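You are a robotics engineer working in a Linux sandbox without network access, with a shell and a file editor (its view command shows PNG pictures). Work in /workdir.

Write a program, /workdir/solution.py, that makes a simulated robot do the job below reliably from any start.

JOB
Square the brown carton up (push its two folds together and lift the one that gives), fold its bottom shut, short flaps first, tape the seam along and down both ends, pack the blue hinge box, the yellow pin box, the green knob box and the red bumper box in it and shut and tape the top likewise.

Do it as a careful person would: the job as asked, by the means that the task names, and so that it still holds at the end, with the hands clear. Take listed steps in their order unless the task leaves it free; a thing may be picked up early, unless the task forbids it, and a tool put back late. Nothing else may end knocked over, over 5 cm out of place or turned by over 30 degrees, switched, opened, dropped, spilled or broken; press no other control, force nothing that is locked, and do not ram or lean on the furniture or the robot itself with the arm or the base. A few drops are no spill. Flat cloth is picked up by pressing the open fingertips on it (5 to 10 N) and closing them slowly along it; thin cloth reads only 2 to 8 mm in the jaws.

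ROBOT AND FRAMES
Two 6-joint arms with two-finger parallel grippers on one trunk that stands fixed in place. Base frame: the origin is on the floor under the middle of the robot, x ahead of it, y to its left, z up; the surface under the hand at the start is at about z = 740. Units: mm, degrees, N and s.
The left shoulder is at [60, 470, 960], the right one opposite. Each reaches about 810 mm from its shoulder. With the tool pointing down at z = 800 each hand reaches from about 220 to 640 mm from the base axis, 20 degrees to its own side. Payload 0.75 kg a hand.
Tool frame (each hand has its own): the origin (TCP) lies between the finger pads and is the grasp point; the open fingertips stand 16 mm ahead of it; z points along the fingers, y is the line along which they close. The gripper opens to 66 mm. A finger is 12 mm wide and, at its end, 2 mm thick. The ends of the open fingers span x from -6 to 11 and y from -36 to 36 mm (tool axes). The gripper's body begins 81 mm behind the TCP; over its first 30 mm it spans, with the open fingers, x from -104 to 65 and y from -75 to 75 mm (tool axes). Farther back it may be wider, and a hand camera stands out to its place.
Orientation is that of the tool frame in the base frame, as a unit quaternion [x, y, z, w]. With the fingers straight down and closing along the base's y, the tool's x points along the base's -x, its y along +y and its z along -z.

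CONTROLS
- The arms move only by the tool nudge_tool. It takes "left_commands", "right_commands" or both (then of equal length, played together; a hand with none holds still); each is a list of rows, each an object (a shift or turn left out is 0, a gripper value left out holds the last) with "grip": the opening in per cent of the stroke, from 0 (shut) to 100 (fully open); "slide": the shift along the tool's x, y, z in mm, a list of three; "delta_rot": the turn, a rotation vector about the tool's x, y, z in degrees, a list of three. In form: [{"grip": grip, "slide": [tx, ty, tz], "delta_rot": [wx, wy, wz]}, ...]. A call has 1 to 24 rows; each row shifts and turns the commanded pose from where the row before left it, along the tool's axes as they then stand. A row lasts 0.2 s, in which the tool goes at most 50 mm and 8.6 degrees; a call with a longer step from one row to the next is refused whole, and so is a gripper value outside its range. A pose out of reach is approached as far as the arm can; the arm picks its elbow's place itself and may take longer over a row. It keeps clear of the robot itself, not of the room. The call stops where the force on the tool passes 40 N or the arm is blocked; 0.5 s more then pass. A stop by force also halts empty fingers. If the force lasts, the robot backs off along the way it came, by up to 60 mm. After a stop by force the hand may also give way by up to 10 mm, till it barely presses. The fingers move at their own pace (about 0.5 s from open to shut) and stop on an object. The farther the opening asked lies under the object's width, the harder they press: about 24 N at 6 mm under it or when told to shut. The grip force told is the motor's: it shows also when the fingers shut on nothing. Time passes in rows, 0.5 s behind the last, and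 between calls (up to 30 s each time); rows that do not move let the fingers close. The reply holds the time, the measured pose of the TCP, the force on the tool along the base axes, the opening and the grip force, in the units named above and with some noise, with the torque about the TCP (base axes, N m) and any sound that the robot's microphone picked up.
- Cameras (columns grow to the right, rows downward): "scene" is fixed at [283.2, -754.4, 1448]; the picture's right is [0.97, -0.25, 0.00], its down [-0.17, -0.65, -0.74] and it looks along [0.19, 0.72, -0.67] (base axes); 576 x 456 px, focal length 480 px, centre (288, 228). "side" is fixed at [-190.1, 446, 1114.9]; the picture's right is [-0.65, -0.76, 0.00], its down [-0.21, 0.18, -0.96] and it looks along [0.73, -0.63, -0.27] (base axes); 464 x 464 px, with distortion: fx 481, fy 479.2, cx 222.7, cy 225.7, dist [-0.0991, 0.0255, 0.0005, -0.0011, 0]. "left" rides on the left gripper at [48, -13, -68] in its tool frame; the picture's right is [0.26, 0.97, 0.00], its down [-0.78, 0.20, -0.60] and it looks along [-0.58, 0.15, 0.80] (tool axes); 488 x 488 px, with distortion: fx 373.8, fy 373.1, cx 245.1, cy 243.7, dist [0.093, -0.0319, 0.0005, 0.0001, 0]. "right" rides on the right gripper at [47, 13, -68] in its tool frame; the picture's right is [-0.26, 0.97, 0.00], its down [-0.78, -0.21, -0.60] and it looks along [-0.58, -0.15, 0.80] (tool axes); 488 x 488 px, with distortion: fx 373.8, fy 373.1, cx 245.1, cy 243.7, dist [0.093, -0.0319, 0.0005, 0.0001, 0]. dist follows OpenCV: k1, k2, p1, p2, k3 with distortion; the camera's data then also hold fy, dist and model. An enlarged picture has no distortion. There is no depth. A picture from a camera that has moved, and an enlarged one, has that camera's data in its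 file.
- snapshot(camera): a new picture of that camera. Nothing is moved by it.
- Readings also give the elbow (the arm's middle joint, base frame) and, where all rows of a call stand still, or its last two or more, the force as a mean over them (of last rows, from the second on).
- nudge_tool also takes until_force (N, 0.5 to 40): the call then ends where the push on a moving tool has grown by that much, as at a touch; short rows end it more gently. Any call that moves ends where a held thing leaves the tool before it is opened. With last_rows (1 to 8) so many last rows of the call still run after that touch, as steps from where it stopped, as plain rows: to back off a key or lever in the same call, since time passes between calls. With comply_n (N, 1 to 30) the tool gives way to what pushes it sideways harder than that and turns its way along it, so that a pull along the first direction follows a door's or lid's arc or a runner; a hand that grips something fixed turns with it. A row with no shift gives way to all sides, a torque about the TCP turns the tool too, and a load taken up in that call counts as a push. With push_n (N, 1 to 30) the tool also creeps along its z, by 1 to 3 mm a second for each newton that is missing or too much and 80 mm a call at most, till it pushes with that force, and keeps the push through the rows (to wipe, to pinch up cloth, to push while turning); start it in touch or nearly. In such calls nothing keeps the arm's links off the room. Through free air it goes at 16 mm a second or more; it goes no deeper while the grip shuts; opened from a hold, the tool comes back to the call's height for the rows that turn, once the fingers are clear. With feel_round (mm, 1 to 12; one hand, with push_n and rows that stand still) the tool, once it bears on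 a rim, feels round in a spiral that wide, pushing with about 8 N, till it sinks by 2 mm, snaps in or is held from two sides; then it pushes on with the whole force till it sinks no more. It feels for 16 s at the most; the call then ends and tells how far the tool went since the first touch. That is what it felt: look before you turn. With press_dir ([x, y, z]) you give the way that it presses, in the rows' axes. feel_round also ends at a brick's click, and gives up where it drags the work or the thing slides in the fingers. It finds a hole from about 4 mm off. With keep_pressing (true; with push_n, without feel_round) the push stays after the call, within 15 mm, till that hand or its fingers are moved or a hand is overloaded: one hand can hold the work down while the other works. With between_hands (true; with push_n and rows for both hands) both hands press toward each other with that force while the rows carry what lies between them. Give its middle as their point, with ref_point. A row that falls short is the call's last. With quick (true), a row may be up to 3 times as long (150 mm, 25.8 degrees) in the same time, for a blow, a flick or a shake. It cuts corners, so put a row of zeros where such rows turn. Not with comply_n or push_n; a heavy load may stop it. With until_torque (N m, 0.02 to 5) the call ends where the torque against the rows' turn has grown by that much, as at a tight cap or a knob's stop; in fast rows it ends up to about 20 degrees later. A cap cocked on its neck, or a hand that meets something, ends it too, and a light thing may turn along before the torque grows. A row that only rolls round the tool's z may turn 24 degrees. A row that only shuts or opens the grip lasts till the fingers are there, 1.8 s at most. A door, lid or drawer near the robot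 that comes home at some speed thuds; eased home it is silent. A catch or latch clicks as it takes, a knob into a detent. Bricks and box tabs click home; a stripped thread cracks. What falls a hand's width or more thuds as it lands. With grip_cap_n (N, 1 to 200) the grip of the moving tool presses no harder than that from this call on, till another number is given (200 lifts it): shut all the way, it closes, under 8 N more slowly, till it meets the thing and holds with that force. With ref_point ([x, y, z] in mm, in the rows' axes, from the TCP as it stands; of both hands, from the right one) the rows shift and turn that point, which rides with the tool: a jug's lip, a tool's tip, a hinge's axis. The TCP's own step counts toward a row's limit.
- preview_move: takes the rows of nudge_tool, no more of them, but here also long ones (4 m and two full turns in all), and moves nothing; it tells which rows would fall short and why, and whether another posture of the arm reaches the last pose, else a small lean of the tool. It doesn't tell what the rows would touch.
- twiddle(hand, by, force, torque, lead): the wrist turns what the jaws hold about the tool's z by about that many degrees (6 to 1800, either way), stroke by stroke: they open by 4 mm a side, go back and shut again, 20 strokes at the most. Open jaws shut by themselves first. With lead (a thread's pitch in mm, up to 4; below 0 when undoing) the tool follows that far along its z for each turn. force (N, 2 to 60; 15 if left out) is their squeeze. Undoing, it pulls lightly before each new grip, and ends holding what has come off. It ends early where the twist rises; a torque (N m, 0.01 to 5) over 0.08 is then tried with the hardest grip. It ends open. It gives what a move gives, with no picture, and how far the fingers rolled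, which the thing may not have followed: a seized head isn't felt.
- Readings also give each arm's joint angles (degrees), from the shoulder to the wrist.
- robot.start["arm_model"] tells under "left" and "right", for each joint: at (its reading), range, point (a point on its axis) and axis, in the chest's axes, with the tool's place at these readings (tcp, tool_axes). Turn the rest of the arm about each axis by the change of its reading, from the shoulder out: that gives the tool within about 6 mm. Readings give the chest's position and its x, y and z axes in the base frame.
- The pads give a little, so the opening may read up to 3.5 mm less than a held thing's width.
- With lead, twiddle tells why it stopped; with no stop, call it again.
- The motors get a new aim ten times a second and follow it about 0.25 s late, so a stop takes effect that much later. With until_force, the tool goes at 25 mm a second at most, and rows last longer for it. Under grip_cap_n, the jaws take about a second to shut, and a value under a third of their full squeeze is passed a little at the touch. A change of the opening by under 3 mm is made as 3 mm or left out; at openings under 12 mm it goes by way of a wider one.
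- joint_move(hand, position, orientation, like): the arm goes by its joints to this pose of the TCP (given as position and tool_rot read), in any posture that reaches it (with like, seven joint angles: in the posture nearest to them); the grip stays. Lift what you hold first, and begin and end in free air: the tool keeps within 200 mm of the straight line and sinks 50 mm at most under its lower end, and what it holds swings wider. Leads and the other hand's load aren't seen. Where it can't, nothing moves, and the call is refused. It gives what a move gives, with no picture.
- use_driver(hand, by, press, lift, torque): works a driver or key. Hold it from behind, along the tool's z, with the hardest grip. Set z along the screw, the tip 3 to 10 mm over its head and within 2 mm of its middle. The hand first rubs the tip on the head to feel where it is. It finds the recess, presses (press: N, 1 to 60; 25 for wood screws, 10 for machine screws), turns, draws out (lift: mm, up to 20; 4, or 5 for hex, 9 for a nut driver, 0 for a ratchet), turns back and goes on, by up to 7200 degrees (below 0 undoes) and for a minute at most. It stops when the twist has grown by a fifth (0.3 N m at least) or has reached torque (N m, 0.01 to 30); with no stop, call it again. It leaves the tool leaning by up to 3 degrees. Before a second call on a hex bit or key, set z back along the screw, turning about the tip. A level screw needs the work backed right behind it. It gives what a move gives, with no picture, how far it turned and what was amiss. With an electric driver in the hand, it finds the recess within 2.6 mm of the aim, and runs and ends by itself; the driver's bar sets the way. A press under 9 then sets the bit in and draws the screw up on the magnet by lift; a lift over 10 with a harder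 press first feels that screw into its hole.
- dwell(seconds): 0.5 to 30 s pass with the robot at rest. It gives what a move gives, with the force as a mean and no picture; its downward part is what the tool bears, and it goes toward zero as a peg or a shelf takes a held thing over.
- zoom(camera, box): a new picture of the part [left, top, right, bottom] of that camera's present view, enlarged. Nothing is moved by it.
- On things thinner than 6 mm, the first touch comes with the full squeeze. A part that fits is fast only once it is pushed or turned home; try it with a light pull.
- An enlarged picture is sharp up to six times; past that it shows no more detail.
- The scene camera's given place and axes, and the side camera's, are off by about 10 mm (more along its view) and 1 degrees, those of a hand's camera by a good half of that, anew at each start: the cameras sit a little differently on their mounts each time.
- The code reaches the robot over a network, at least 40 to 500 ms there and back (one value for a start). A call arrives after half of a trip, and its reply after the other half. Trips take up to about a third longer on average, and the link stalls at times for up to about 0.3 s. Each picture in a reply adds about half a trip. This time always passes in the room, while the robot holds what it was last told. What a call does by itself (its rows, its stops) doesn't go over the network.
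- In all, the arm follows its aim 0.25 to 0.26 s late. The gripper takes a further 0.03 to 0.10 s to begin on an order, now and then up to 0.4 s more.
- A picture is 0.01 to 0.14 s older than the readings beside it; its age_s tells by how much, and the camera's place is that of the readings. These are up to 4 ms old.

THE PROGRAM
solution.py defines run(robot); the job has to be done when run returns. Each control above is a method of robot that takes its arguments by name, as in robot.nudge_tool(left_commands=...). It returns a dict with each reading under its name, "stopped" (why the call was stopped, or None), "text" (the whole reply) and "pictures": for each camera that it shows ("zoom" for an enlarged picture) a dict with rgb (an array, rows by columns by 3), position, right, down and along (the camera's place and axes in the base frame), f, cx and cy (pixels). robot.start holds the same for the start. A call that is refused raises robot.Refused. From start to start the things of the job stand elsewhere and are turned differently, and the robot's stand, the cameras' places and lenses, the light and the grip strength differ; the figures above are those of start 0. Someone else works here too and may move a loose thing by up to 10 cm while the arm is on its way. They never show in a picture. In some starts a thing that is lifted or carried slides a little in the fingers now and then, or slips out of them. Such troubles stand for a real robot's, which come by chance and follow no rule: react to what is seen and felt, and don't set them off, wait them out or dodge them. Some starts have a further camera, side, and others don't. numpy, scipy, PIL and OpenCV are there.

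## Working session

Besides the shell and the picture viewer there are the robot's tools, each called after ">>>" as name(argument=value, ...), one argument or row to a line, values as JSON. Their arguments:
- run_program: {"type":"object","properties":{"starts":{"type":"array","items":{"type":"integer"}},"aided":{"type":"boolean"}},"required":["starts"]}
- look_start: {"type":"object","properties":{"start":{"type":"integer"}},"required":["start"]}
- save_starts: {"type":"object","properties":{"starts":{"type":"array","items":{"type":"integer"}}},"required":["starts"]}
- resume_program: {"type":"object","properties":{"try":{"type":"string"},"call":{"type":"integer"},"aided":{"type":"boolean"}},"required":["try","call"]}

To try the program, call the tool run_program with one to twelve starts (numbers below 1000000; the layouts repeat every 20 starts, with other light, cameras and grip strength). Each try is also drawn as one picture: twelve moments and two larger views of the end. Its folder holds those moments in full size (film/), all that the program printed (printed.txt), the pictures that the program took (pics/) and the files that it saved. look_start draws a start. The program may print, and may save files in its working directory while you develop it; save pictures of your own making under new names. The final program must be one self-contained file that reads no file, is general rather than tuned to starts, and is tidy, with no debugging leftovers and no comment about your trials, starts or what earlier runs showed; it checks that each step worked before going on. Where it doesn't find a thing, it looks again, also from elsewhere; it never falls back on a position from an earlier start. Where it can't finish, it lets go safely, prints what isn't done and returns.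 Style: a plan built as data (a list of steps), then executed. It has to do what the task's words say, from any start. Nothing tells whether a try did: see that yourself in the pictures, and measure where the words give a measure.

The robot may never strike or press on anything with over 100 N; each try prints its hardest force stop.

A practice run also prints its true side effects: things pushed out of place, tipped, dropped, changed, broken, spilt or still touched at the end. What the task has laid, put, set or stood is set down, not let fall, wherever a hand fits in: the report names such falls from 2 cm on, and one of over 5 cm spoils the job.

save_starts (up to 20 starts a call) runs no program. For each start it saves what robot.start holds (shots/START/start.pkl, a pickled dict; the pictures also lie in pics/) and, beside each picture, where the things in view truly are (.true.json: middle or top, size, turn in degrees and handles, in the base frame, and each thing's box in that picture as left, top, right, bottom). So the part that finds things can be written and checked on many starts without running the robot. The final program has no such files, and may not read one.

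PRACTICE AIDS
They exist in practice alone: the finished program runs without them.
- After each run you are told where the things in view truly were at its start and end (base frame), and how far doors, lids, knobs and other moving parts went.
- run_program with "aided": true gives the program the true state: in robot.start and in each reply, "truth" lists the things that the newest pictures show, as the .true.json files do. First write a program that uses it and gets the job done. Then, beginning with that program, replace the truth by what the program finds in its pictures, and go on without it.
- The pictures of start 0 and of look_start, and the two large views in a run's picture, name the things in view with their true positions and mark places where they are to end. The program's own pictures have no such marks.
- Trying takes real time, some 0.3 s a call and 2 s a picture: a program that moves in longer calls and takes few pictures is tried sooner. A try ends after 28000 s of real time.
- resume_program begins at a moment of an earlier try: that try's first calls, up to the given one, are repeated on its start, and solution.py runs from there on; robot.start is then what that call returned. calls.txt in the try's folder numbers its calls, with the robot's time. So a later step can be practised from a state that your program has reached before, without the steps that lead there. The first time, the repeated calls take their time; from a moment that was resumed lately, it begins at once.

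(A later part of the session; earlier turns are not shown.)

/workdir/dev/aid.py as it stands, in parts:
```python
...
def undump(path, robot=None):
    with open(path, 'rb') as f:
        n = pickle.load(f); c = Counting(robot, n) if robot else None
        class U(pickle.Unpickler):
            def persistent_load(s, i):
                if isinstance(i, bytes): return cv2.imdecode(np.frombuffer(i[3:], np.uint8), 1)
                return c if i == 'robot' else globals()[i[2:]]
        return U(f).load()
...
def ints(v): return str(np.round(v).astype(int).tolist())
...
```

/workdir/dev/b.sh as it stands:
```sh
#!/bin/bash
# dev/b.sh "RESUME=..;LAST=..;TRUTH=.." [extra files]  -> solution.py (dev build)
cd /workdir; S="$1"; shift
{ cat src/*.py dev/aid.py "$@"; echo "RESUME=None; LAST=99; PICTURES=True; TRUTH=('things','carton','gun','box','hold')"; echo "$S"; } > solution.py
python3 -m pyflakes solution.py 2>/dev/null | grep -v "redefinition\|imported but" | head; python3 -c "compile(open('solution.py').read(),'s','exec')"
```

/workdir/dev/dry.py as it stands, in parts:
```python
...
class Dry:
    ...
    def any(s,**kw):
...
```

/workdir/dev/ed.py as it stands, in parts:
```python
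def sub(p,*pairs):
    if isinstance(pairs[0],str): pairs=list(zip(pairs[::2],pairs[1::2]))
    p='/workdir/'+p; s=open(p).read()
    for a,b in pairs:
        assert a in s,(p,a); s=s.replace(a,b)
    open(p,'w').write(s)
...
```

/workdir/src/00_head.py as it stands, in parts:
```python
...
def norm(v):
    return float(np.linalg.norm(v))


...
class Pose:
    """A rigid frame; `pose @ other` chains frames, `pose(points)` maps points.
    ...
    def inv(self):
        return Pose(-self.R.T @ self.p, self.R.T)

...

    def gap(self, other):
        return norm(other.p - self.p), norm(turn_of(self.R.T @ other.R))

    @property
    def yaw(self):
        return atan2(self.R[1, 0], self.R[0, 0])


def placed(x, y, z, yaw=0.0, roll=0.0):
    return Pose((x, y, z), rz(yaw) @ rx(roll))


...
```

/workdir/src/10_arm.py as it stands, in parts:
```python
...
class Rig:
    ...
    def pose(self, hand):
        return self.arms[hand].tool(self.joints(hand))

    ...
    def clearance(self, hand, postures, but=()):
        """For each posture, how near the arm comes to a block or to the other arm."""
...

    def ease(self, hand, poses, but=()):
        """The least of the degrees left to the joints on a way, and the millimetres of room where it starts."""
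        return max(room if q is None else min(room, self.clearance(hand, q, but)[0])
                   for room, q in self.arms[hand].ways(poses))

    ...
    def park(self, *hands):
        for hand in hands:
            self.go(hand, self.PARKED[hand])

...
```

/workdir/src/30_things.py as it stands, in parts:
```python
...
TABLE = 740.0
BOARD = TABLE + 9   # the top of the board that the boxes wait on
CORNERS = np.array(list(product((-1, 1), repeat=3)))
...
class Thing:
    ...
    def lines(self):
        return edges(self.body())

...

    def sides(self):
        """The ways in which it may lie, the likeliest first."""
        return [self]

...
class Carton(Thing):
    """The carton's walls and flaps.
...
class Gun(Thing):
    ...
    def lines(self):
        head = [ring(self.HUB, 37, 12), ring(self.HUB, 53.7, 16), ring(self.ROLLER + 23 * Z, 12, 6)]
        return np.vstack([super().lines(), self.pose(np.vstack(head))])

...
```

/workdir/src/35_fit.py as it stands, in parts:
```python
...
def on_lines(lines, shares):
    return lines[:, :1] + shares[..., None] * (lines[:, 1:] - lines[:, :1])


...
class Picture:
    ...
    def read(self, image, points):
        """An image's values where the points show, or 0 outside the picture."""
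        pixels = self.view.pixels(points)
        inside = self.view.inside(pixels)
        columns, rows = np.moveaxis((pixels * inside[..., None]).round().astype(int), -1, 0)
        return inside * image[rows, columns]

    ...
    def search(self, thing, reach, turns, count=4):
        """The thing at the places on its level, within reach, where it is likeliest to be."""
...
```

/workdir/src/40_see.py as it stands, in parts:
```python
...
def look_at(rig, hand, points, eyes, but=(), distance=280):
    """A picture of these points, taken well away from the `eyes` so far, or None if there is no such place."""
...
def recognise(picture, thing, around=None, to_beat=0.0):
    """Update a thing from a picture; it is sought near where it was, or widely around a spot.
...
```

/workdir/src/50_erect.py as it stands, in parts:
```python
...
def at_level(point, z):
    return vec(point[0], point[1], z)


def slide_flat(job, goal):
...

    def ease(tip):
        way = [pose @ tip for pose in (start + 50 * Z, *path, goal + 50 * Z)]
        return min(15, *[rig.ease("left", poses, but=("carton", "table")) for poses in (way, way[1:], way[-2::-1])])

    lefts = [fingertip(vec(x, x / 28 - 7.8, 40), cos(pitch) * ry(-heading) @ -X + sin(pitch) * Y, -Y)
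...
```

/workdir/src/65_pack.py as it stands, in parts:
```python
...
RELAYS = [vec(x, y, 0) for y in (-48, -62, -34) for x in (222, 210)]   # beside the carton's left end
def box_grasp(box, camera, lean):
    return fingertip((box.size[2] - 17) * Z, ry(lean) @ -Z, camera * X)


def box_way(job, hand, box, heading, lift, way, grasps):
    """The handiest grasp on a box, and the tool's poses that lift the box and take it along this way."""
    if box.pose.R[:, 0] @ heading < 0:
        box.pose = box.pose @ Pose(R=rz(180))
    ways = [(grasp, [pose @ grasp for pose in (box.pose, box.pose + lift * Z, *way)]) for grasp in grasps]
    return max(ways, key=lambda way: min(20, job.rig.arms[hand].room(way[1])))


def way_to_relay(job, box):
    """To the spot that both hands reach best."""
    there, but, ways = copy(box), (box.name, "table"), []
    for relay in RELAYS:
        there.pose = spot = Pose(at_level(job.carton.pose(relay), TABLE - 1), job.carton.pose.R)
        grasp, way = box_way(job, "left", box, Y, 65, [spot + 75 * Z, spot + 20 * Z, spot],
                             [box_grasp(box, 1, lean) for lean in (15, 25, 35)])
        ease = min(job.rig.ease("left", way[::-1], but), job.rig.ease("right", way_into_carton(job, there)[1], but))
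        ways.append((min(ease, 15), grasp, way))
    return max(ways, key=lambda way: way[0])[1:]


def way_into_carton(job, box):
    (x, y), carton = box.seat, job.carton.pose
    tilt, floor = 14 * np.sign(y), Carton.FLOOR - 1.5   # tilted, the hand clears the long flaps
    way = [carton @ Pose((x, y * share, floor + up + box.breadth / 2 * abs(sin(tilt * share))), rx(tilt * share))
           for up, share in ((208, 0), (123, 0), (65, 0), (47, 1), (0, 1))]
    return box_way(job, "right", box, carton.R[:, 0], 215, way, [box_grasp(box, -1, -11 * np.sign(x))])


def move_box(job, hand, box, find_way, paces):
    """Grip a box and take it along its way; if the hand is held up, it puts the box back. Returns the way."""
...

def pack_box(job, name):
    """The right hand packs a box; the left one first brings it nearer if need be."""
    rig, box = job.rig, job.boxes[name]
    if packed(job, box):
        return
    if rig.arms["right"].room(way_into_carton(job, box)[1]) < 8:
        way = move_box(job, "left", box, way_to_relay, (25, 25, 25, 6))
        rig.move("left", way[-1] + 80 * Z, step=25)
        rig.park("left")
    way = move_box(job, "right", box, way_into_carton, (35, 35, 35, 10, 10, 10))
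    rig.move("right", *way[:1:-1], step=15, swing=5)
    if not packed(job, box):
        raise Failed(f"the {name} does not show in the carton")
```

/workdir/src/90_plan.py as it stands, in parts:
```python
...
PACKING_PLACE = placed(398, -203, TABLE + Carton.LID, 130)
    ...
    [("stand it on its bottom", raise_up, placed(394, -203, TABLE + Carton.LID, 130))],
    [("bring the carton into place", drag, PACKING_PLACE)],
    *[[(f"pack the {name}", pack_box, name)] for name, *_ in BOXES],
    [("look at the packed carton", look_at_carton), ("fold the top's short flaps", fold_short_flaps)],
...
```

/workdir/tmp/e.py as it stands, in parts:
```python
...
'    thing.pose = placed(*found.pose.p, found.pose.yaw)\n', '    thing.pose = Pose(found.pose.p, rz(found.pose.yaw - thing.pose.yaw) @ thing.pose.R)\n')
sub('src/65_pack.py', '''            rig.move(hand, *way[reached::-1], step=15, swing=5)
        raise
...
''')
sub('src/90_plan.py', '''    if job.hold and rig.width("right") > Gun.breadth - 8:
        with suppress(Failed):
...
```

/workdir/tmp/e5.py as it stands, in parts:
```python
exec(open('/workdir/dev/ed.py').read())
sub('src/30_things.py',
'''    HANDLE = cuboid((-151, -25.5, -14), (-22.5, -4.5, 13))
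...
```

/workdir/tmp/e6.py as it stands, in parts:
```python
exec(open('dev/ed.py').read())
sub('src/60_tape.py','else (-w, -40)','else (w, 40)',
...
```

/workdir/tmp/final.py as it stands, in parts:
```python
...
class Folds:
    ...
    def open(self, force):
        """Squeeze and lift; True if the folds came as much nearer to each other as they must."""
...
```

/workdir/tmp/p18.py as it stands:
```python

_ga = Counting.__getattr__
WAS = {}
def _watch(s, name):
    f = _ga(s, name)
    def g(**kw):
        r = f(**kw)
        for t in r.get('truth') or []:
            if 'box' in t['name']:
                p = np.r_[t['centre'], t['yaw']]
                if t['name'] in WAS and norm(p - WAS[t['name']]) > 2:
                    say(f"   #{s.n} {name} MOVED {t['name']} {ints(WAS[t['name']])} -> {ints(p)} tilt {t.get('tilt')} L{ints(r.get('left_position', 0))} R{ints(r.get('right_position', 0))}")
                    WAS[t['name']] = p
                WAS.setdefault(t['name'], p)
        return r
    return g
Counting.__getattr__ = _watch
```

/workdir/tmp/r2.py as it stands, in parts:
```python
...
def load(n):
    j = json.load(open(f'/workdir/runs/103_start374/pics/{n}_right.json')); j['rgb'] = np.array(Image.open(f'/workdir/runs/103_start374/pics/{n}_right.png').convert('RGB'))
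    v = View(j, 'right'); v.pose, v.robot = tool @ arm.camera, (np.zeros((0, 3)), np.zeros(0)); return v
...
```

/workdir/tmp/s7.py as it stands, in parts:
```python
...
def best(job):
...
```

```bash
cd /workdir && grep -h "set down" runs/10[4-9]_*/notes.txt runs/09*_*/notes.txt | sed 's/|.*//' | awk '{print $4,$5,$6}' | sort | awk '{printf "%s; ", $0}' | cut -c1-3500; echo; sed -n 1,140p src/35_fit.py
```

```text
Le[-1,-1,0] f[0,1,0] w44; Le[-1,-1,0] f[1,-1,0] w44; Le[-1,-1,1] f[1,-3,-1] w44; Le[-1,-1,2] f[1,-1,-2] w49; Le[-1,-1,3] f[2,-4,-4] w44; Le[-1,-1,5] f[1,-2,-2] w49; Le[-1,-2,3] f[2,-1,-3] w44; Le[-1,0,-1] f[0,1,1] w44; Le[-1,0,0] f[1,-1,1] w44; Le[-1,0,1] f[-1,4,6] w44; Le[-1,0,2] f[1,1,-1] w49; Le[-1,0,2] f[2,-4,-3] w44; Le[-1,0,2] f[3,-4,-5] w49; Le[-1,0,3] f[-1,1,1] w44; Le[-1,0,3] f[2,-3,-2] w49; Le[-1,0,3] f[2,-3,-3] w44; Le[-1,1,-1] f[0,-1,0] w49; Le[-1,1,-1] f[2,-3,-2] w49; Le[-1,1,0] f[1,-1,-1] w43; Le[-1,1,2] f[0,1,1] w49; Le[-1,1,2] f[3,-3,-2] w44; Le[-1,2,-3] f[2,-1,-1] w44; Le[-2,0,0] f[-2,4,1] w44; Le[-2,0,2] f[3,-4,-4] w44; Le[-3,2,0] f[2,-4,-4] w44; Le[0,-1,0] f[-1,2,4] w49; Le[0,-1,0] f[1,-3,-3] w44; Le[0,-1,1] f[1,-1,-2] w44; Le[0,-1,3] f[0,0,0] w44; Le[0,-1,4] f[1,-1,-5] w44; Le[0,-1,4] f[1,-1,0] w44; Le[0,-1,4] f[4,-6,-9] w44; Le[0,-1,5] f[0,0,1] w44; Le[0,-1,5] f[1,0,-1] w44; Le[0,-2,-1] f[2,-3,-6] w43; Le[0,-2,2] f[-1,2,3] w44; Le[0,-2,3] f[-1,0,0] w44; Le[0,-2,3] f[-1,2,-1] w44; Le[0,-2,3] f[0,0,-1] w44; Le[0,-2,3] f[0,0,-2] w44; Le[0,-2,4] f[3,-3,-5] w44; Le[0,-2,5] f[-1,2,2] w49; Le[0,-3,3] f[-1,3,3] w49; Le[0,-3,5] f[1,-1,0] w49; Le[0,-3,7] f[-1,4,2] w44; Le[0,0,0] f[0,1,0] w49; Le[0,0,0] f[0,3,3] w44; Le[0,0,0] f[1,0,-1] w44; Le[0,0,0] f[1,0,-1] w44; Le[0,0,0] f[2,-5,-5] w44; Le[0,0,0] f[4,-9,-7] w44; Le[0,0,1] f[0,0,0] w44; Le[0,0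,1] f[0,1,0] w49; Le[0,0,1] f[1,-1,-1] w44; Le[0,0,1] f[2,-3,-2] w44; Le[0,0,2] f[1,-1,-2] w49; Le[0,0,3] f[0,-1,-1] w44; Le[0,0,6] f[1,-1,-5] w44; Le[0,1,-1] f[0,-1,1] w44; Le[0,1,1] f[0,1,-1] w44; Le[0,1,1] f[0,2,2] w44; Le[0,1,1] f[1,-1,-1] w49; Le[0,1,1] f[1,-1,-2] w44; Le[0,1,2] f[3,-4,-4] w44; Le[0,1,3] f[2,-2,-3] w44; Le[0,2,-1] f[1,0,3] w44; Le[0,2,-2] f[2,-3,-5] w44; Le[1,-1,2] f[-1,3,2] w44; Le[1,-1,2] f[1,-1,0] w49; Le[1,-1,3] f[0,0,0] w44; Le[1,-1,3] f[0,0,1] w49; Le[1,-1,3] f[1,-1,-3] w43; Le[1,-1,5] f[3,-5,-8] w44; Le[1,-1,6] f[2,-2,-7] w44; Le[1,-1,7] f[3,-5,-10] w44; Le[1,-1,8] f[6,-11,-14] w44; Le[1,-1,9] f[3,-4,-8] w49; Le[1,-2,2] f[-3,6,6] w49; Le[1,-2,3] f[1,-2,-2] w44; Le[1,-2,3] f[2,-2,-1] w49; Le[1,-2,4] f[1,-3,-5] w44; Le[1,-2,5] f[2,-4,-4] w44; Le[1,-3,4] f[0,0,-2] w44; Le[1,-3,5] f[0,-1,-3] w43; Le[1,-3,5] f[1,0,-1] w49; Le[1,-3,6] f[-1,1,0] w44; Le[1,-4,10] f[2,-3,-10] w44; Le[1,-4,6] f[0,1,1] w44; Le[1,-5,11] f[4,-8,-11] w44; Le[1,-5,12] f[1,0,-9] w49; Le[1,-5,8] f[1,-1,-2] w44; Le[1,0,0] f[-1,3,2] w44; Le[1,0,0] f[0,2,2] w44; Le[1,0,3] f[1,-2,-4] w44; Le[1,0,3] f[1,0,-2] w44; Le[1,0,5] f[-1,0,-1] w49; Le[1,0,5] f[0,0,0] w44; Le[1,1,0] f[0,0,1] w49; Le[1,1,0] f[2,-2,-2] w49; Le[1,1,4] f[3,-4,-7] w44; Le[2,-1,3] f[0,0,-1] w44; Le[2,-2,4] f[1,-1,-2] w44; Le[2,-3,3] f[0,2,2] w44; Le[2,-3,5] f[1,0,0] w44; Le[2,-4,6] f[-1,2,1] w49; Le[2,-4,6] f[-2,3,0] w44; Le[2,-4,6] f[0,1,0] w44; Le[2,-6,12] f[0,-1,-11] w49; Le[2,0,2] f[3,-4,-4] w44; Le[2,0,3] f[0,-1,-1] w44; Le[2,1,3] f[0,-1,0] w44; Le[2,1,4] f[-2,3,1] w44; Le[2,2,0] f[-1,1,-1] w44; Le[3,-2,1] f[1,-2,-4] w44; Le[3,-3,8] f[-1,1,0] w49; Le[3,-4,5] f[0,2,1] w49; Le[3,-5,9] f[0,0,-2] w44; Le[4,-2,5] f[0,0,-1] w44; Le[4,-2,5] f[0,2,2] w44; Re[-1,0,4] f[1,1,-2] w44; Re[-1,1,0] f[1,0,-5] w44; Re[-1,1,3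] f[1,2,0] w49; Re[-1,2,2] f[-1,0,4] w44; Re[-1,2,4] f[3,5,-5] w49; Re[-1,2,4] f[5,4,-9] w49; Re[-1,3,4] f[-1,-1,-10] w44; Re[-1,3,5] f[0,1,-1] w44; Re[-1,4,5] f[0,1,4] w44; Re[-1,4,6] f[1,1,-4] w49; Re[-2,1,2] f[0,0,-2] w44; Re[-2,1,4] f[0,0,-1] w44; Re[-2,2,1] f[0,1,0] w44; Re[-2,2,2] f[0,0,-4] w49; Re[-2,2,3] f[1,0,



# ---------------------------------------------------------------- fitting shapes to pictures

# Colours, as the logarithms of red to green and of green to blue.
TINTS = {"brown": (0.24, 0.42), "grey": (0.02, 0.0), "red": (0.68, 0.14), "yellow": (0.24, 1.1),
         "green": (-0.25, 0.27), "blue": (-0.25, -0.18)}


def behind(eye, points, solids):
    """Which of the points a cuboid hides from the eye."""
    hidden = np.zeros(len(points), bool)
    for pose, half in solids:
        start, ways = pose.inv()(eye), (points - eye) @ pose.R + 1e-9
        a, b = (-half - start) / ways, (half - start) / ways
        enter, leave = np.minimum(a, b).max(1), np.maximum(a, b).min(1)
        hidden |= (enter < leave) & (leave > 0) & (enter < 1 - 1.5 / np.linalg.norm(ways, axis=1))
    return hidden


def behind_balls(eye, points, centres, radii):
    ways, length = unit(points - eye), np.linalg.norm(points - eye, axis=1, keepdims=True)
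    along = np.clip(ways @ (centres - eye).T, 0, length)
    return (np.linalg.norm(eye + along[..., None] * ways[:, None] - centres, axis=-1) < radii).any(1)


def strength(step):
    """From 0 to 1, how plainly a step of the three colour channels shows an edge."""
    size = np.linalg.norm(step, axis=-1)
    return size / (size + 0.07)


def on_lines(lines, shares):
    return lines[:, :1] + shares[..., None] * (lines[:, 1:] - lines[:, :1])


def normals_of(pixels):
    return unit(pixels[..., -1, :] - pixels[..., 0, :] + 1e-9)[..., ::-1] * (1, -1)


class Picture:
    """A view made ready for fitting things to it."""
    BEARINGS = 12   # of the edges that the coarse search tells apart

    def __init__(self, view):
        self.view, self.eye = view, view.pose.p
        red, green, blue = cv2.split(np.log(cv2.GaussianBlur(view.rgb.astype(np.float32), (0, 0), 0.8) + 14))
        self.colours = np.dstack([(red + green + blue) / 3, 2 * (red - green), green - blue])
        self.tints = np.argmin([np.hypot(red - green - a, green - blue - b) for a, b in TINTS.values()], axis=0)

    def shows(self, points, solids=()):
        return (self.view.inside(self.view.pixels(points)) & ~behind(self.eye, points, solids)
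                & ~behind_balls(self.eye, points, *self.view.robot))

    def read(self, image, points):
        """An image's values where the points show, or 0 outside the picture."""
        pixels = self.view.pixels(points)
        inside = self.view.inside(pixels)
        columns, rows = np.moveaxis((pixels * inside[..., None]).round().astype(int), -1, 0)
        return inside * image[rows, columns]

    def painted(self, points, tint):
        """Whether the picture has this tint where the points show."""
        return self.read(self.tints == list(TINTS).index(tint), points)

    @cached_property
    def glow(self):
        """From 0 to 1, how plainly each pixel is red, and how plainly it is red or has the tape's colour."""
        warmth = self.colours[..., 1] / 2
        red = np.clip((warmth - self.colours[..., 2] - 0.08) / 0.15, 0, 1)
        either = np.maximum(red, np.clip((warmth - np.median(warmth) - 0.05) / 0.12, 0, 1))
        return [cv2.GaussianBlur(image, (0, 0), 2) for image in (red, either)]

    def redness(self, points):
        return sample(self.colours[..., 1], self.view.pixels(points))

    def pieces(self, thing, length=26):
        """A thing's lines, cut into pieces of so many pixels: the number of each one's line, and shares along it."""
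        lines = thing.lines()
        ends = self.view.pixels(lines)
        counts = np.clip(np.round(np.linalg.norm(ends[:, 1] - ends[:, 0], axis=-1) / length + 0.2), 0, 20).astype(int)
        line = np.repeat(np.arange(len(lines)), counts)
        before = np.arange(len(line)) - np.searchsorted(line, line)
        return line, (before[:, None] + np.linspace(0.06, 0.94, 8)) / counts[line, None]

    def shown_pieces(self, thing):
        line, shares = self.pieces(thing)
        shown = self.shows(on_lines(thing.lines()[line], shares[:, [0, 3, 7]]).reshape(-1, 3), thing.body())
        return line[shown.reshape(-1, 3).all(1)], shares[shown.reshape(-1, 3).all(1)]

    def profiles(self, pixels, reach):
        """For each piece, how much an edge stands out at each half pixel to its side."""
        offsets, normals = np.arange(-reach - 8, reach + 8.1, 0.5), normals_of(pixels)[:, None, None]
        sides = [cv2.remap(self.colours, np.float32(pixels[:, None] + (offsets[:, None, None] + side) * normals
                                                    ).reshape(len(pixels), -1, 2),
                           None, cv2.INTER_LINEAR, borderMode=cv2.BORDER_REPLICATE) for side in (1, -1)]
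        plain = strength((sides[0] - sides[1]).reshape(len(pixels), len(offsets), -1, 3).mean(2))
        gain = gaussian_filter1d(plain, reach / 4, axis=1) - gaussian_filter1d(plain, 12 + reach, axis=1)
        return gain * (np.abs(offsets) <= reach)

    def quality(self, thing, reach=3):
        """How well a thing's lines lie on the picture's edges; about 0.2 where it truly is."""
        line, shares = self.shown_pieces(thing)
        if len(line) < 6:
            return 0.0
        gain = self.profiles(self.view.pixels(on_lines(thing.lines()[line], shares)), reach)
        spots = thing.spots()[self.shows(thing.spots())]
        paint = self.painted(spots, thing.tint).sum() / (len(spots) + 0.1)
        return gain[:, gain.shape[1] // 2].sum() / (len(line) + 10) * min(1, paint / 0.35)

    def evidence(self, thing, change, reach):
        """How far each piece of the changed thing moves with a further change, and its profile; None if few show."""
        line, shares = self.shown_pieces(thing.moved(change))
        if len(line) < 6:
            return None
        pixels, *others = [self.view.pixels(on_lines(thing.moved(change + step).lines()[line], shares))
                           for step in [0, *np.diag(thing.spread() / 50)]]
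        return 50 * ((others - pixels).mean(2) * normals_of(pixels)).sum(-1), self.profiles(pixels, reach)

    def fit(self, first, reaches=(24, 12, 6, 3), others=()):
        """The thing, moved a little so that its lines lie best on the edges in this picture and the others."""
        spread = first.spread()
        state, random = np.zeros(len(spread)), np.random.default_rng(0)
        for reach in reaches:
            found = list(filter(None, [picture.evidence(first, state, reach) for picture in (self, *others)]))
            if not found:
                break
            slopes, gain = np.hstack([pair[0] for pair in found]), np.vstack([pair[1] for pair in found])
            mean = np.zeros(len(spread))
            cover = np.linalg.inv(np.eye(len(spread)) + 4 * len(spread) * slopes @ slopes.T / len(gain) / reach ** 2)
            for _ in range(9):
                tries = random.multivariate_normal(mean, cover, 900)
                at = np.clip(np.round(2 * tries @ slopes) + gain.shape[1] // 2, 0, gain.shape[1] - 1).astype(int)
                scores = gain[np.arange(len(gain)), at].sum(1) - 0.12 * ((tries + state / spread) ** 2).sum(1)
                best = tries[np.argsort(-scores)[:60]]
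                mean, cover = best.mean(0), 0.2 * cover + np.cov(best.T)
            state = state + mean * spread
        return first.moved(state)

    @cached_property
```

```bash
cd /workdir && python3 - <<'EOF'
import glob,re
runs=sorted(glob.glob('runs/*/notes.txt')); n=0; seen=set()
for f in runs:
    t=open(f).read()
    if '== 19' not in t: continue
    n+=1; seen.add(f.split('_start')[1].split('/')[0])
    for l in t.splitlines():
        m=re.search(r'saw (blue|yellow|green|red) .*moved\[(-?\d+),(-?\d+)\]',l)
        if m and abs(int(m[2]))+abs(int(m[3]))>30 or re.search(r'glance (blue|yellow|green|red) False',l): print(f[5:-10],l)
print(n,len(seen),sorted(map(int,seen)))
EOF
```

```text
086_start5 #400 glance yellow False q0.00 moved[0,0,0] 0 err[-36,-58,-1] -0.9
086_start5 #404 saw yellow True q0.20 at[433,131,747] 83 moved[36,55] 1 err[0,-3,-2] -0.3
088_start1 #385 glance blue False q0.00 moved[0,0,0] 0 err[4,0,0] -1.1
088_start1 #389 saw blue q0.16 at[277,35,740] 92 moved[-23,37] -38 err[-20,37,0] -38.9
088_start1 #395 saw blue q0.16 at[305,0,740] 125 moved[27,-35] 33 err[8,2,0] -5.9
088_start1 #419 saw yellow q0.20 at[275,55,740] 94 moved[-129,-24] 7 err[5,-1,0] -1.0
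088_start1 #489 glance green False q-0.00 moved[0,0,0] 0 err[-5,-86,0] -5.1
088_start1 #493 saw green q0.18 at[307,95,740] 136 moved[11,88] 5 err[6,2,0] -0.2
092_start15 #470 glance green False q-0.00 moved[0,0,0] 0 err[-21,-84,0] -0.4
092_start15 #474 saw green q0.16 at[302,74,740] 132 moved[22,87] 1 err[2,2,0] 0.8
092_start4 #497 glance green False q0.00 moved[0,0,0] 0 err[-16,-50,0] 2.1
092_start4 #501 saw green q0.15 at[297,43,740] 129 moved[15,54] -1 err[-1,4,0] 1.1
093_start1 #382 glance blue False q0.03 moved[0,0,0] 0 err[0,6,9] -0.3
093_start5 #499 saw yellow q0.18 at[290,85,742] 96 moved[-109,10] 12 err[0,-2,2] -1.1
093_start6 #416 glance yellow False q-0.00 moved[0,0,0] 0 err[-9,-81,-2] 0.3
093_start6 #420 saw yellow q0.19 at[413,164,747] 106 moved[12,79] 0 err[4,-1,-2] 0.8
093_start9 #459 glance green False q0.00 moved[0,0,0] 0 err[71,23,-2] 1.5
093_start9 #463 saw green q0.12 at[404,167,745] 87 moved[-77,-22] -2 err[-5,1,-4] -1.0
094_start0 #526 glance red False q-0.01 moved[0,0,0] 0 err[5,33,0] 3.9
094_start0 #530 saw red q0.19 at[293,-40,740] 128 moved[-9,-30] -3 err[-4,3,0] 0.5
094_start14 #460 glance green False q-0.00 moved[0,0,0] 0 err[55,18,-3] -0.6
094_start14 #464 saw green q0.19 at[421,174,747] 92 moved[-56,-20] -1 err[-2,-1,-2] -1.2
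094_start19 #415 saw yellow q0.13 at[435,74,747] 89 moved[35,8] -3 err[5,0,-2] 0.1
104_start521 #402 saw yellow q0.13 at[283,65,745] 99 moved[-122,-13] 12 err[7,1,5] -1.0
104_start563 #415 saw yellow q0.16 at[427,66,745] 96 moved[30,3] -1 err[5,-3,-4] 0.2
104_start605 #427 saw yellow q0.16 at[289,84,742] 98 moved[-107,10] 15 err[-2,-1,2] -0.5
37 28 [0, 1, 2, 3, 4, 5, 6, 7, 8, 9, 10, 11, 12, 13, 14, 15, 16, 17, 18, 19, 374, 416, 521, 542, 563, 584, 605, 626]
```

```bash
cd /workdir && cp -r src old/src17 && cat dev/ed.py && python3 - <<'EOF'
exec(open('dev/ed.py').read())
sub('src/10_arm.py',
'''    def ease(self, hand, poses, but=()):
        """The least of the degrees left to the joints on a way, and the millimetres of room where it starts."""
        return max(room if q is None else min(room, self.clearance(hand, q, but)[0])
''',
'''    def ease(self, hand, poses, but=(), spare=0.0):
        """The least of the degrees left to the joints on a way, and the millimetres of room where it starts."""
        return max(room if q is None else min(room, self.clearance(hand, q, but)[0] - spare)
''')
sub('src/50_erect.py',
'''    def ease(tip):
        way = [pose @ tip for pose in (start + 50 * Z, *path, goal + 50 * Z)]
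        return min(15, *[rig.ease("left", poses, but=("carton", "table")) for poses in (way, way[1:], way[-2::-1])])
''',
'''    def ease(tip):   # the left hand's body passes over the boxes
        way = [pose @ tip for pose in (start + 50 * Z, *path, goal + 50 * Z)]
        return min(15, *[rig.ease("left", way[i:], ("carton", "table"), spare=20) for i in range(len(way))])
''')
sub('src/30_things.py',
'''    def sides(self):
        tumbled =''',
'''    def gap(self, other):
        """How far another box keeps from this one's sides; below 0 if they overlap."""
        points = self.pose.inv()(on_lines(other.lines(), np.linspace(0, 1, 9)[None]))
        return (np.abs(points) - self.size / 2)[..., :2].max(-1).min()

    def sides(self):
        tumbled =''')
sub('src/65_pack.py',
'''def way_to_relay(job, box):
    """To the spot that both hands reach best."""
    there, but, ways = copy(box), (box.name, "table"), []
    for relay in RELAYS:
        there.pose = spot = Pose(at_level(job.carton.pose(relay), TABLE - 1), job.carton.pose.R)
        grasp, way = box_way(job, "left", box, Y, 65, [spot + 75 * Z, spot + 20 * Z, spot],
                             [box_grasp(box, 1, lean) for lean in (15, 25, 35)])
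        ease = min(job.rig.ease("left", way[::-1], but), job.rig.ease("right", way_into_carton(job, there)[1], but))
        ways.append((min(ease, 15), grasp, way))
    return max(ways, key=lambda way: way[0])[1:]
''',
'''def at_relays(job, box):
    """Copies of a box on the spots where the left hand may leave it for the right one."""
    copies = [copy(box) for _ in RELAYS]
    for there, relay in zip(copies, RELAYS):
        there.pose = Pose(at_level(job.carton.pose(relay), TABLE - 1), job.carton.pose.R)
    return copies


def others_waiting(job, box):
    return [other for other in job.boxes.values() if other is not box and other.name in job.rig.blocks]


def way_to_relay(job, box):
    """To the free spot that both hands reach best."""
    but, ways = (box.name, "table"), []
    for there in at_relays(job, box):
        grasp, way = box_way(job, "left", box, Y, 65, [there.pose + up * Z for up in (75, 20, 0)],
                             [box_grasp(box, 1, lean) for lean in (15, 25, 35)])
        ease = min(job.rig.ease("left", way[::-1], but), job.rig.ease("right", way_into_carton(job, there)[1], but))
        ways.append((min(ease, 15, *[there.gap(other) - 10 for other in others_waiting(job, box)]), grasp, way))
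    return max(ways, key=lambda way: way[0])[1:]
''',
'''def pack_box(job, name):
    """The right hand packs a box; the left one first brings it nearer if need be."""
''',
'''def look_at_boxes(job):
    """See if they have been moved since they were found; one that does not show is sought when its turn comes."""
    spot = at_level(np.mean([job.carton.pose(RELAYS[0]), *[box.pose.p for box in job.boxes.values()]], 0), TABLE)
    picture = look_at(job.rig, "left", spot + CORNERS * (160, 160, 0), [])
    for box in job.boxes.values() if picture else ():
        recognise(picture, box, spot)
    job.rig.park("left")


def clear_relay(job, box):
    """A box that lies where this one is to be handed over has to be packed before it."""
    places = at_relays(job, box)
    for other in others_waiting(job, box):
        gaps = [max(there.gap(thing) for there in places) for thing in (other, box)]
        nearer = norm(other.pose.p - places[0].pose.p) < norm(box.pose.p - places[0].pose.p)
        if nearer and gaps[0] < 15:
            pack_box(job, other.name)


def pack_box(job, name):
    """The right hand packs a box; the left one first brings it nearer if need be."""
''',
'''< 8:
        way = move_box(job, "left"''',
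'''< 8:
        clear_relay(job, box)
        way = move_box(job, "left"''')
sub('src/65_pack.py',
'''        gaps = [max(there.gap(thing) for there in places) for thing in (other, box)]
''','',
'''        if nearer and gaps[0] < 15:''','''        if nearer and all(there.gap(other) < 15 for there in places):''')
sub('src/90_plan.py',
'''    [("bring the carton into place", drag, PACKING_PLACE)],
''',
'''    [("bring the carton into place", drag, PACKING_PLACE), ("look at the boxes", look_at_boxes)],
''')
EOF
cat > tmp/q3.py <<'EOF'
exec(open('/workdir/dev/off.py').read())
import json
d = undump('/workdir/runs/115_start941/see_056_carton.pk'); job=d['job']; rig=job.rig
job.carton=Carton(PACKING_PLACE,0,(0,0,0,0),90.); rig.blocks['carton']=job.carton
def truth(s):
    T={}
    for f in glob.glob(f'/workdir/shots/{s}/**/*.true.json', recursive=True):
        j=json.load(open(f))
        for t in (j if isinstance(j,list) else j.get('things',[])): T[t['name']]=t
    return T
blue=job.boxes['blue hinge box']; yel=job.boxes['yellow pin box']
def row(s):
    P=at_relays(job,blue); but=(blue.name,'table'); E=[]
    for there in P:
        grasp, way = box_way(job, "left", blue, Y, 65, [there.pose + up * Z for up in (75, 20, 0)], [box_grasp(blue, 1, lean) for lean in (15, 25, 35)])
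        E.append((job.rig.ease("left", way[::-1], but), job.rig.ease("right", way_into_carton(job, there)[1], but)))
    print(s, ints(yel.pose.p[:2]), 'gaps',ints([t.gap(yel) for t in P]), 'ease', ints(np.array(E).T), 'chosen', ints(way_to_relay(job,blue)[1][-1].p[:2]))
for s in range(18):
    T=truth(s)
    for n,b in job.boxes.items():
        if n in T: b.pose=placed(*T[n]['centre'][:2],BOARD,T[n]['yaw'])
    row(s)
for p in ((281,68,93),(285,54,93),(290,85,96),(330,30,90),(292,0,60)):
    yel.pose=placed(*p[:2],TABLE,p[2]); row('x')
EOF
python3 tmp/q3.py
```

```text
def sub(p,*pairs):
    if isinstance(pairs[0],str): pairs=list(zip(pairs[::2],pairs[1::2]))
    p='/workdir/'+p; s=open(p).read()
    for a,b in pairs:
        assert a in s,(p,a); s=s.replace(a,b)
    open(p,'w').write(s)
def between(p,a,b,new):
    p='/workdir/'+p; s=open(p).read(); i=s.index(a); j=s.index(b,i) if b else len(s); open(p,'w').write(s[:i]+new+s[j:])
0 [395, 65] gaps [57, 57, 43, 43, 71, 71] ease [[26, 17, 29, 17, 16, 17], [13, 1, 13, 1, 13, 1]] chosen [291, -1]
1 [397, 81] gaps [68, 68, 54, 54, 82, 82] ease [[26, 17, 29, 17, 16, 17], [13, 1, 13, 1, 13, 1]] chosen [291, -1]
2 [395, 65] gaps [57, 57, 43, 43, 71, 71] ease [[26, 17, 29, 17, 16, 17], [13, 1, 13, 1, 13, 1]] chosen [291, -1]
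3 [392, 66] gaps [57, 57, 43, 43, 71, 71] ease [[26, 17, 29, 17, 16, 17], [13, 1, 13, 1, 13, 1]] chosen [291, -1]
4 [400, 71] gaps [65, 65, 51, 51, 79, 79] ease [[26, 17, 29, 17, 16, 17], [13, 1, 13, 1, 13, 1]] chosen [291, -1]
5 [397, 78] gaps [66, 66, 52, 52, 80, 80] ease [[26, 17, 29, 17, 16, 17], [13, 1, 13, 1, 13, 1]] chosen [291, -1]
6 [398, 87] gaps [79, 79, 65, 65, 93, 93] ease [[26, 17, 29, 17, 16, 17], [13, 1, 13, 1, 13, 1]] chosen [291, -1]
7 [395, 73] gaps [62, 62, 48, 48, 76, 76] ease [[26, 17, 29, 17, 16, 17], [13, 1, 13, 1, 13, 1]] chosen [291, -1]
8 [397, 74] gaps [65, 65, 51, 51, 79, 79] ease [[26, 17, 29, 17, 16, 17], [13, 1, 13, 1, 13, 1]] chosen [291, -1]
9 [392, 73] gaps [60, 60, 46, 46, 74, 74] ease [[26, 17, 29, 17, 16, 17], [13, 1, 13, 1, 13, 1]] chosen [291, -1]
10 [395, 65] gaps [57, 57, 43, 43, 71, 71] ease [[26, 17, 29, 17, 16, 17], [13, 1, 13, 1, 13, 1]] chosen [291, -1]
11 [395, 65] gaps [57, 57, 43, 43, 71, 71] ease [[26, 17, 29, 17, 16, 17], [13, 1, 13, 1, 13, 1]] chosen [291, -1]
12 [397, 68] gaps [61, 61, 47, 47, 75, 75] ease [[26, 17, 29, 17, 16, 17], [13, 1, 13, 1, 13, 1]] chosen [291, -1]
13 [397, 85] gaps [70, 70, 56, 56, 84, 84] ease [[26, 17, 29, 17, 16, 17], [13, 1, 13, 1, 13, 1]] chosen [291, -1]
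14 [392, 77] gaps [63, 63, 49, 49, 77, 77] ease [[26, 17, 29, 17, 16, 17], [13, 1, 13, 1, 13, 1]] chosen [291, -1]
15 [399, 104] gaps [84, 84, 70, 70, 98, 98] ease [[26, 17, 29, 17, 16, 17], [13, 1, 13, 1, 13, 1]] chosen [291, -1]
16 [397, 59] gaps [62, 62, 48, 48, 76, 76] ease [[26, 17, 29, 17, 16, 17], [13, 1, 13, 1, 13, 1]] chosen [291, -1]
17 [395, 65] gaps [57, 57, 43, 43, 71, 71] ease [[26, 17, 29, 17, 16, 17], [13, 1, 13, 1, 13, 1]] chosen [291, -1]
x [281, 68] gaps [-11, -5, -18, -10, -4, 1] ease [[8, 17, 15, 17, 9, 17], [13, 1, 13, 1, 13, 1]] chosen [288, -19]
x [285, 54] gaps [-21, -15, -25, -20, -15, -9] ease [[2, 10, 13, 17, 1, 7], [4, 1, 13, 1, 3, 1]] chosen [288, -19]
x [290, 85] gaps [0, 7, -5, 0, 5, 13] ease [[17, 17, 13, 17, 16, 17], [13, 1, 13, 1, 13, 1]] chosen [288, -19]
x [330, 30] gaps [-15, -15, -25, -25, -1, -1] ease [[-10, -10, -10, -10, -6, -10], [-10, -10, -10, -10, -8, -10]] chosen [281, -10]
x [292, 0] gaps [-24, -24, -22, -22, -24, -23] ease [[-10, -6, -10, -10, -10, -10], [-10, -4, -10, -10, -10, -9]] chosen [302, 8]
```

```bash
cd /workdir && python3 - <<'EOF'
exec(open('dev/ed.py').read())
sub('src/65_pack.py',
'''def others_waiting(job, box):
    return [other for other in job.boxes.values() if other is not box and other.name in job.rig.blocks]


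''','',
'''To the free spot that''','''To the spot that''',
'''min(ease, 15, *[there.gap(other) - 10 for other in others_waiting(job, box)])''','''min(ease, 15)''',
'''    for other in others_waiting(job, box):
        nearer = norm(other.pose.p - places[0].pose.p) < norm(box.pose.p - places[0].pose.p)
        if nearer and all(there.gap(other) < 15 for there in places):
''',
'''    for other in job.boxes.values():
        nearer = norm(other.pose.p - places[0].pose.p) < norm(box.pose.p - places[0].pose.p)
        if nearer and other.name in job.rig.blocks and any(there.gap(other) < 10 for there in places):
''')
EOF
sed -n 18,50p src/65_pack.py; sed -n 85,130p src/65_pack.py; python3 dev/dry.py 1 2>&1 | tail -45 | cut -c1-150; dev/b.sh "RESUME='115_start941/02';LAST=24;PICTURES=False" tmp/p18.py
```

```text
def at_relays(job, box):
    """Copies of a box on the spots where the left hand may leave it for the right one."""
    copies = [copy(box) for _ in RELAYS]
    for there, relay in zip(copies, RELAYS):
        there.pose = Pose(at_level(job.carton.pose(relay), TABLE - 1), job.carton.pose.R)
    return copies


def way_to_relay(job, box):
    """To the spot that both hands reach best."""
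    but, ways = (box.name, "table"), []
    for there in at_relays(job, box):
        grasp, way = box_way(job, "left", box, Y, 65, [there.pose + up * Z for up in (75, 20, 0)],
                             [box_grasp(box, 1, lean) for lean in (15, 25, 35)])
        ease = min(job.rig.ease("left", way[::-1], but), job.rig.ease("right", way_into_carton(job, there)[1], but))
        ways.append((min(ease, 15), grasp, way))
    return max(ways, key=lambda way: way[0])[1:]


def way_into_carton(job, box):
    (x, y), carton = box.seat, job.carton.pose
    tilt, floor = 14 * np.sign(y), Carton.FLOOR - 1.5   # tilted, the hand clears the long flaps
    way = [carton @ Pose((x, y * share, floor + up + box.breadth / 2 * abs(sin(tilt * share))), rx(tilt * share))
           for up, share in ((208, 0), (123, 0), (65, 0), (47, 1), (0, 1))]
    return box_way(job, "right", box, carton.R[:, 0], 215, way, [box_grasp(box, -1, -11 * np.sign(x))])


def move_box(job, hand, box, find_way, paces):
    """Grip a box and take it along its way; if the hand is held up, it puts the box back. Returns the way."""
    rig = job.rig
    grasp, way = take(job, hand, box, lambda: find_way(job, box), min(66, box.breadth + 18), 14)
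        if area > box.size[0] * box.size[1] / 4:
            return True
    return False


def look_at_boxes(job):
    """See if they have been moved since they were found; one that does not show is sought when its turn comes."""
    spot = at_level(np.mean([job.carton.pose(RELAYS[0]), *[box.pose.p for box in job.boxes.values()]], 0), TABLE)
    picture = look_at(job.rig, "left", spot + CORNERS * (160, 160, 0), [])
    for box in job.boxes.values() if picture else ():
        recognise(picture, box, spot)
    job.rig.park("left")


def clear_relay(job, box):
    """A box that lies where this one is to be handed over has to be packed before it."""
    places = at_relays(job, box)
    for other in job.boxes.values():
        nearer = norm(other.pose.p - places[0].pose.p) < norm(box.pose.p - places[0].pose.p)
        if nearer and other.name in job.rig.blocks and any(there.gap(other) < 10 for there in places):
            pack_box(job, other.name)


def pack_box(job, name):
    """The right hand packs a box; the left one first brings it nearer if need be."""
    rig, box = job.rig, job.boxes[name]
    if packed(job, box):
        return
    if rig.arms["right"].room(way_into_carton(job, box)[1]) < 8:
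        clear_relay(job, box)
        way = move_box(job, "left", box, way_to_relay, (25, 25, 25, 6))
        rig.move("left", way[-1] + 80 * Z, step=25)
        rig.park("left")
    way = move_box(job, "right", box, way_into_carton, (35, 35, 35, 10, 10, 10))
    rig.move("right", *way[:1:-1], step=15, swing=5)
    if not packed(job, box):
        raise Failed(f"the {name} does not show in the carton")
0 set the arms and find the things l: n151 m8 s43 c99 ; r: n116 m17 s33 c99 ; 0s
1 square the carton up             r: n186 m16 s35 c38 ; l: n149 m7 s29 c3 yello; 1s
2 stand it bottom up               l: n102 m10 s1 c28 ; r: n100 m8 s92 c9 tape ; 1s
3 fold the bottom's short flaps    l: n77 m21 s45 c99 ; r: n66 m28 s51 c99 ; 0s
4 bring the carton into place      r: n56 m25 s76 c99 ; 0s
5 hold the bottom's short flaps fl r: n30 m3 s67 c99 ; l: n17 m27 s78 c99 ; 0s
6 fold the bottom's far flap       l: n36 m10 s24 c35 ; r: n16 m3 s69 c49 ; 0s
7 fold the bottom's near flap      r: n82 m25 s74 c43 ; l: n68 m9 s1 c41 ; 1s
8 hold the bottom shut             0s
9 take the tape gun                r: n97 m19 s23 c6 tape ; 0s
10 tape the bottom's first end     r: n39 m64 s47 c70 ; l: n29 m25 s28 c99 ; 0s
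11 tape the bottom's seam          r: n37 m68 s44 c32 ; l: n34 m22 s2 c28 ; 0s
12 tape the bottom's last end      r: n68 m26 s59 c20 stand; l: n43 m32 s55 c22 stand; 0s
13 put the tape gun back           r: n101 m27 s25 c6 tape ; 0s
14 check the bottom's tape         r: n19 m29 s35 c60 ; l: n20 m41 s62 c99 ; 0s
15 see that the tape gun lies wher r: n9 m29 s92 c99 ; 0s
16 lay the carton on its side      l: n110 m18 s1 c4 stand; r: n145 m8 s92 c16 tape ; 2s
17 stand it on its bottom          r: n98 m10 s48 c43 ; l: n1 m41 s85 c99 ; 1s
18 bring the carton into place     0s
19 look at the boxes               l: n22 m41 s73 c99 ; 0s
20 pack the blue hinge box         l: n69 m31 s38 c3 blue ; r: n91 m26 s33 c-8 blue ; 1s
21 pack the yellow pin box         l: n69 m30 s37 c3 yello; r: n73 m18 s55 c-6 yello; 1s
22 pack the green knob box         l: n77 m29 s38 c3 green; r: n73 m26 s55 c-8 green; 1s
23 pack the red bumper box         l: n83 m19 s20 c2 red b; r: n74 m15 s29 c-4 red b; 1s
24 look at the packed carton       r: n4 m27 s84 c99 ; 0s
25 fold the top's short flaps      l: n111 m12 s21 c64 ; r: n74 m12 s70 c43 ; 1s
26 bring the carton into place     0s
27 hold the top's short flaps flat r: n34 m3 s52 c99 ; l: n18 m25 s68 c99 ; 0s
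28 fold the top's far flap         l: n35 m21 s19 c31 ; r: n15 m3 s54 c51 ; 0s
29 fold the top's near flap        r: n58 m20 s60 c43 ; l: n57 m18 s1 c31 ; 1s
30 hold the top shut               0s
31 take the tape gun               r: n101 m37 s16 c6 tape ; 1s
32 tape the top's first end        r: n39 m58 s31 c33 ; l: n29 m18 s23 c49 ; 0s
33 tape the top's seam             r: n37 m60 s28 c32 ; l: n35 m18 s1 c38 ; 0s
34 tape the top's last end         r: n67 m26 s43 c20 stand; l: n42 m20 s51 c22 stand; 0s
35 put the tape gun back           r: n102 m27 s16 c6 tape ; 0s
36 check the top's tape            r: n16 m32 s35 c59 ; l: n20 m41 s49 c99 ; 0s
37 see that the tape gun lies wher r: n9 m34 s89 c99 ; 0s
Done: the carton is packed and taped at both ends.
end 619 [453, -222, 747] yaw80 k-88 u[0, 90, 90, 0]
```

>>> resume_program(
  try="115_start941",
  call=108,
  aided=true,
)

```text
start 941: the program ran to its end; ended at 1384 s after 522 calls; force stops 0; side effects: none; picture: runs/116_start941/film.png
truly, at the start (base frame, mm): brown carton middle [467.0, -139.0, 742.0], turned -100.0 degrees; blue hinge box middle [405.0, 196.0, 769.0], turned -94.0 degrees; brown carton inside top [423.0, -131.0, 828.0], turned -100.0 degrees; yellow pin box middle [397.0, 81.0, 764.0], turned -94.0 degrees; green knob box middle [495.0, 189.0, 769.0], turned -94.0 degrees; red bumper box middle [487.0, 75.0, 761.0], turned -94.0 degrees; brown carton left bottom flap middle [384.0, -89.0, 749.0], turned to 0.0 degrees (shut 90.0, open 0.0); brown carton front bottom flap middle [375.0, -123.0, 742.0], turned to 0.0 degrees (shut 90.0, open 0.0); brown carton back bottom flap middle [346.0, -290.0, 752.0], turned to 0.0 degrees (shut 90.0, open 0.0);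 brown carton left wall middle [473.0, -104.0, 749.0], turned to 2.0 degrees (shut 90.0, open 0.0); brown carton back wall middle [439.0, -306.0, 752.0], turned to 178.0 degrees (shut 90.0, open 0.0); brown carton left top flap middle [562.0, -119.0, 749.0], turned to 0.0 degrees (shut 90.0, open 0.0); brown carton front top flap middle [560.0, -154.0, 742.0], turned to 0.0 degrees (shut 90.0, open 0.0); brown carton back top flap middle [531.0, -322.0, 752.0], turned to 0.0 degrees (shut 90.0, open 0.0); spares board middle [446.0, 138.0, 744.0], turned -94.0 degrees
truly, at the end (base frame, mm): brown carton middle [460.0, -146.0, 792.0], turned -50.0 degrees; blue hinge box middle [401.0, -162.0, 767.0], turned -50.0 degrees; brown carton inside top [393.0, -202.0, 748.0], turned -50.0 degrees; yellow pin box middle [406.0, -274.0, 762.0], turned -46.0 degrees; green knob box middle [352.0, -206.0, 767.0], turned -49.0 degrees; red bumper box middle [459.0, -231.0, 760.0], turned -50.0 degrees; brown carton right top flap middle [474.0, -297.0, 882.0], turned to 0.0 degrees (shut 90.0, open 0.0); brown carton back top flap middle [332.0, -262.0, 886.0], turned to 1.1 degrees (shut 90.0, open 0.0); brown carton front top flap middle [459.0, -146.0, 886.0], turned to 0.6 degrees (shut 90.0, open 0.0); brown carton right wall middle [474.0, -297.0, 792.0], turned to 87.8 degrees (shut 90.0, open 0.0); brown carton left top flap middle [316.0, -111.0, 882.0], turned to -0.1 degrees (shut 90.0, open 0.0); brown carton back wall middle [331.0, -263.0, 792.0], turned to 92.2 degrees (shut 90.0, open 0.0); brown carton right bottom flap middle [445.0, -265.0, 746.0], turned to 89.9 degrees (shut 90.0, open 0.0); brown carton back bottom flap middle [364.0, -235.0, 742.0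], turned to 90.1 degrees (shut 90.0, open 0.0); brown carton front bottom flap middle [427.0, -174.0, 742.0], turned to 90.1 degrees (shut 90.0, open 0.0); brown carton left wall middle [316.0, -112.0, 792.0], turned to 87.8 degrees (shut 90.0, open 0.0)
truly, parts that move: brown carton left bottom flap turns from 90 (shut) to 0 (open) degrees: 0 at the start, 0 to 127.4 on the way, 89.9 at the end; brown carton front bottom flap turns from 90 (shut) to 0 (open) degrees: 0 at the start, -0.2 to 90.3 on the way, 90.1 at the end; brown carton back bottom flap turns from 90 (shut) to 0 (open) degrees: 0 at the start, -0.4 to 90.3 on the way, 90.1 at the end; brown carton left wall turns from 90 (shut) to 0 (open) degrees: 2 at the start, 2 to 135 on the way, 87.8 at the end; brown carton back wall turns from 90 (shut) to 0 (open) degrees: 178 at the start, 45 to 178 on the way, 92.2 at the end; brown carton left top flap turns from 90 (shut) to 0 (open) degrees: 0 at the start, -0.1 to 0 on the way, -0.1 at the end; brown carton front top flap turns from 90 (shut) to 0 (open) degrees: 0 at the start, -0.9 to 15.1 on the way, 0.6 at the end; brown carton back top flap turns from 90 (shut) to 0 (open) degrees: 0 at the start, -4.8 to 1.8 on the way, 1.1 at the end
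Could not pack the red bumper box: the right hand cannot reach [300.  60. 853.].
end 630 [395, -204, 792] yaw130 k-2 u[0, 1, 0, 1]
```

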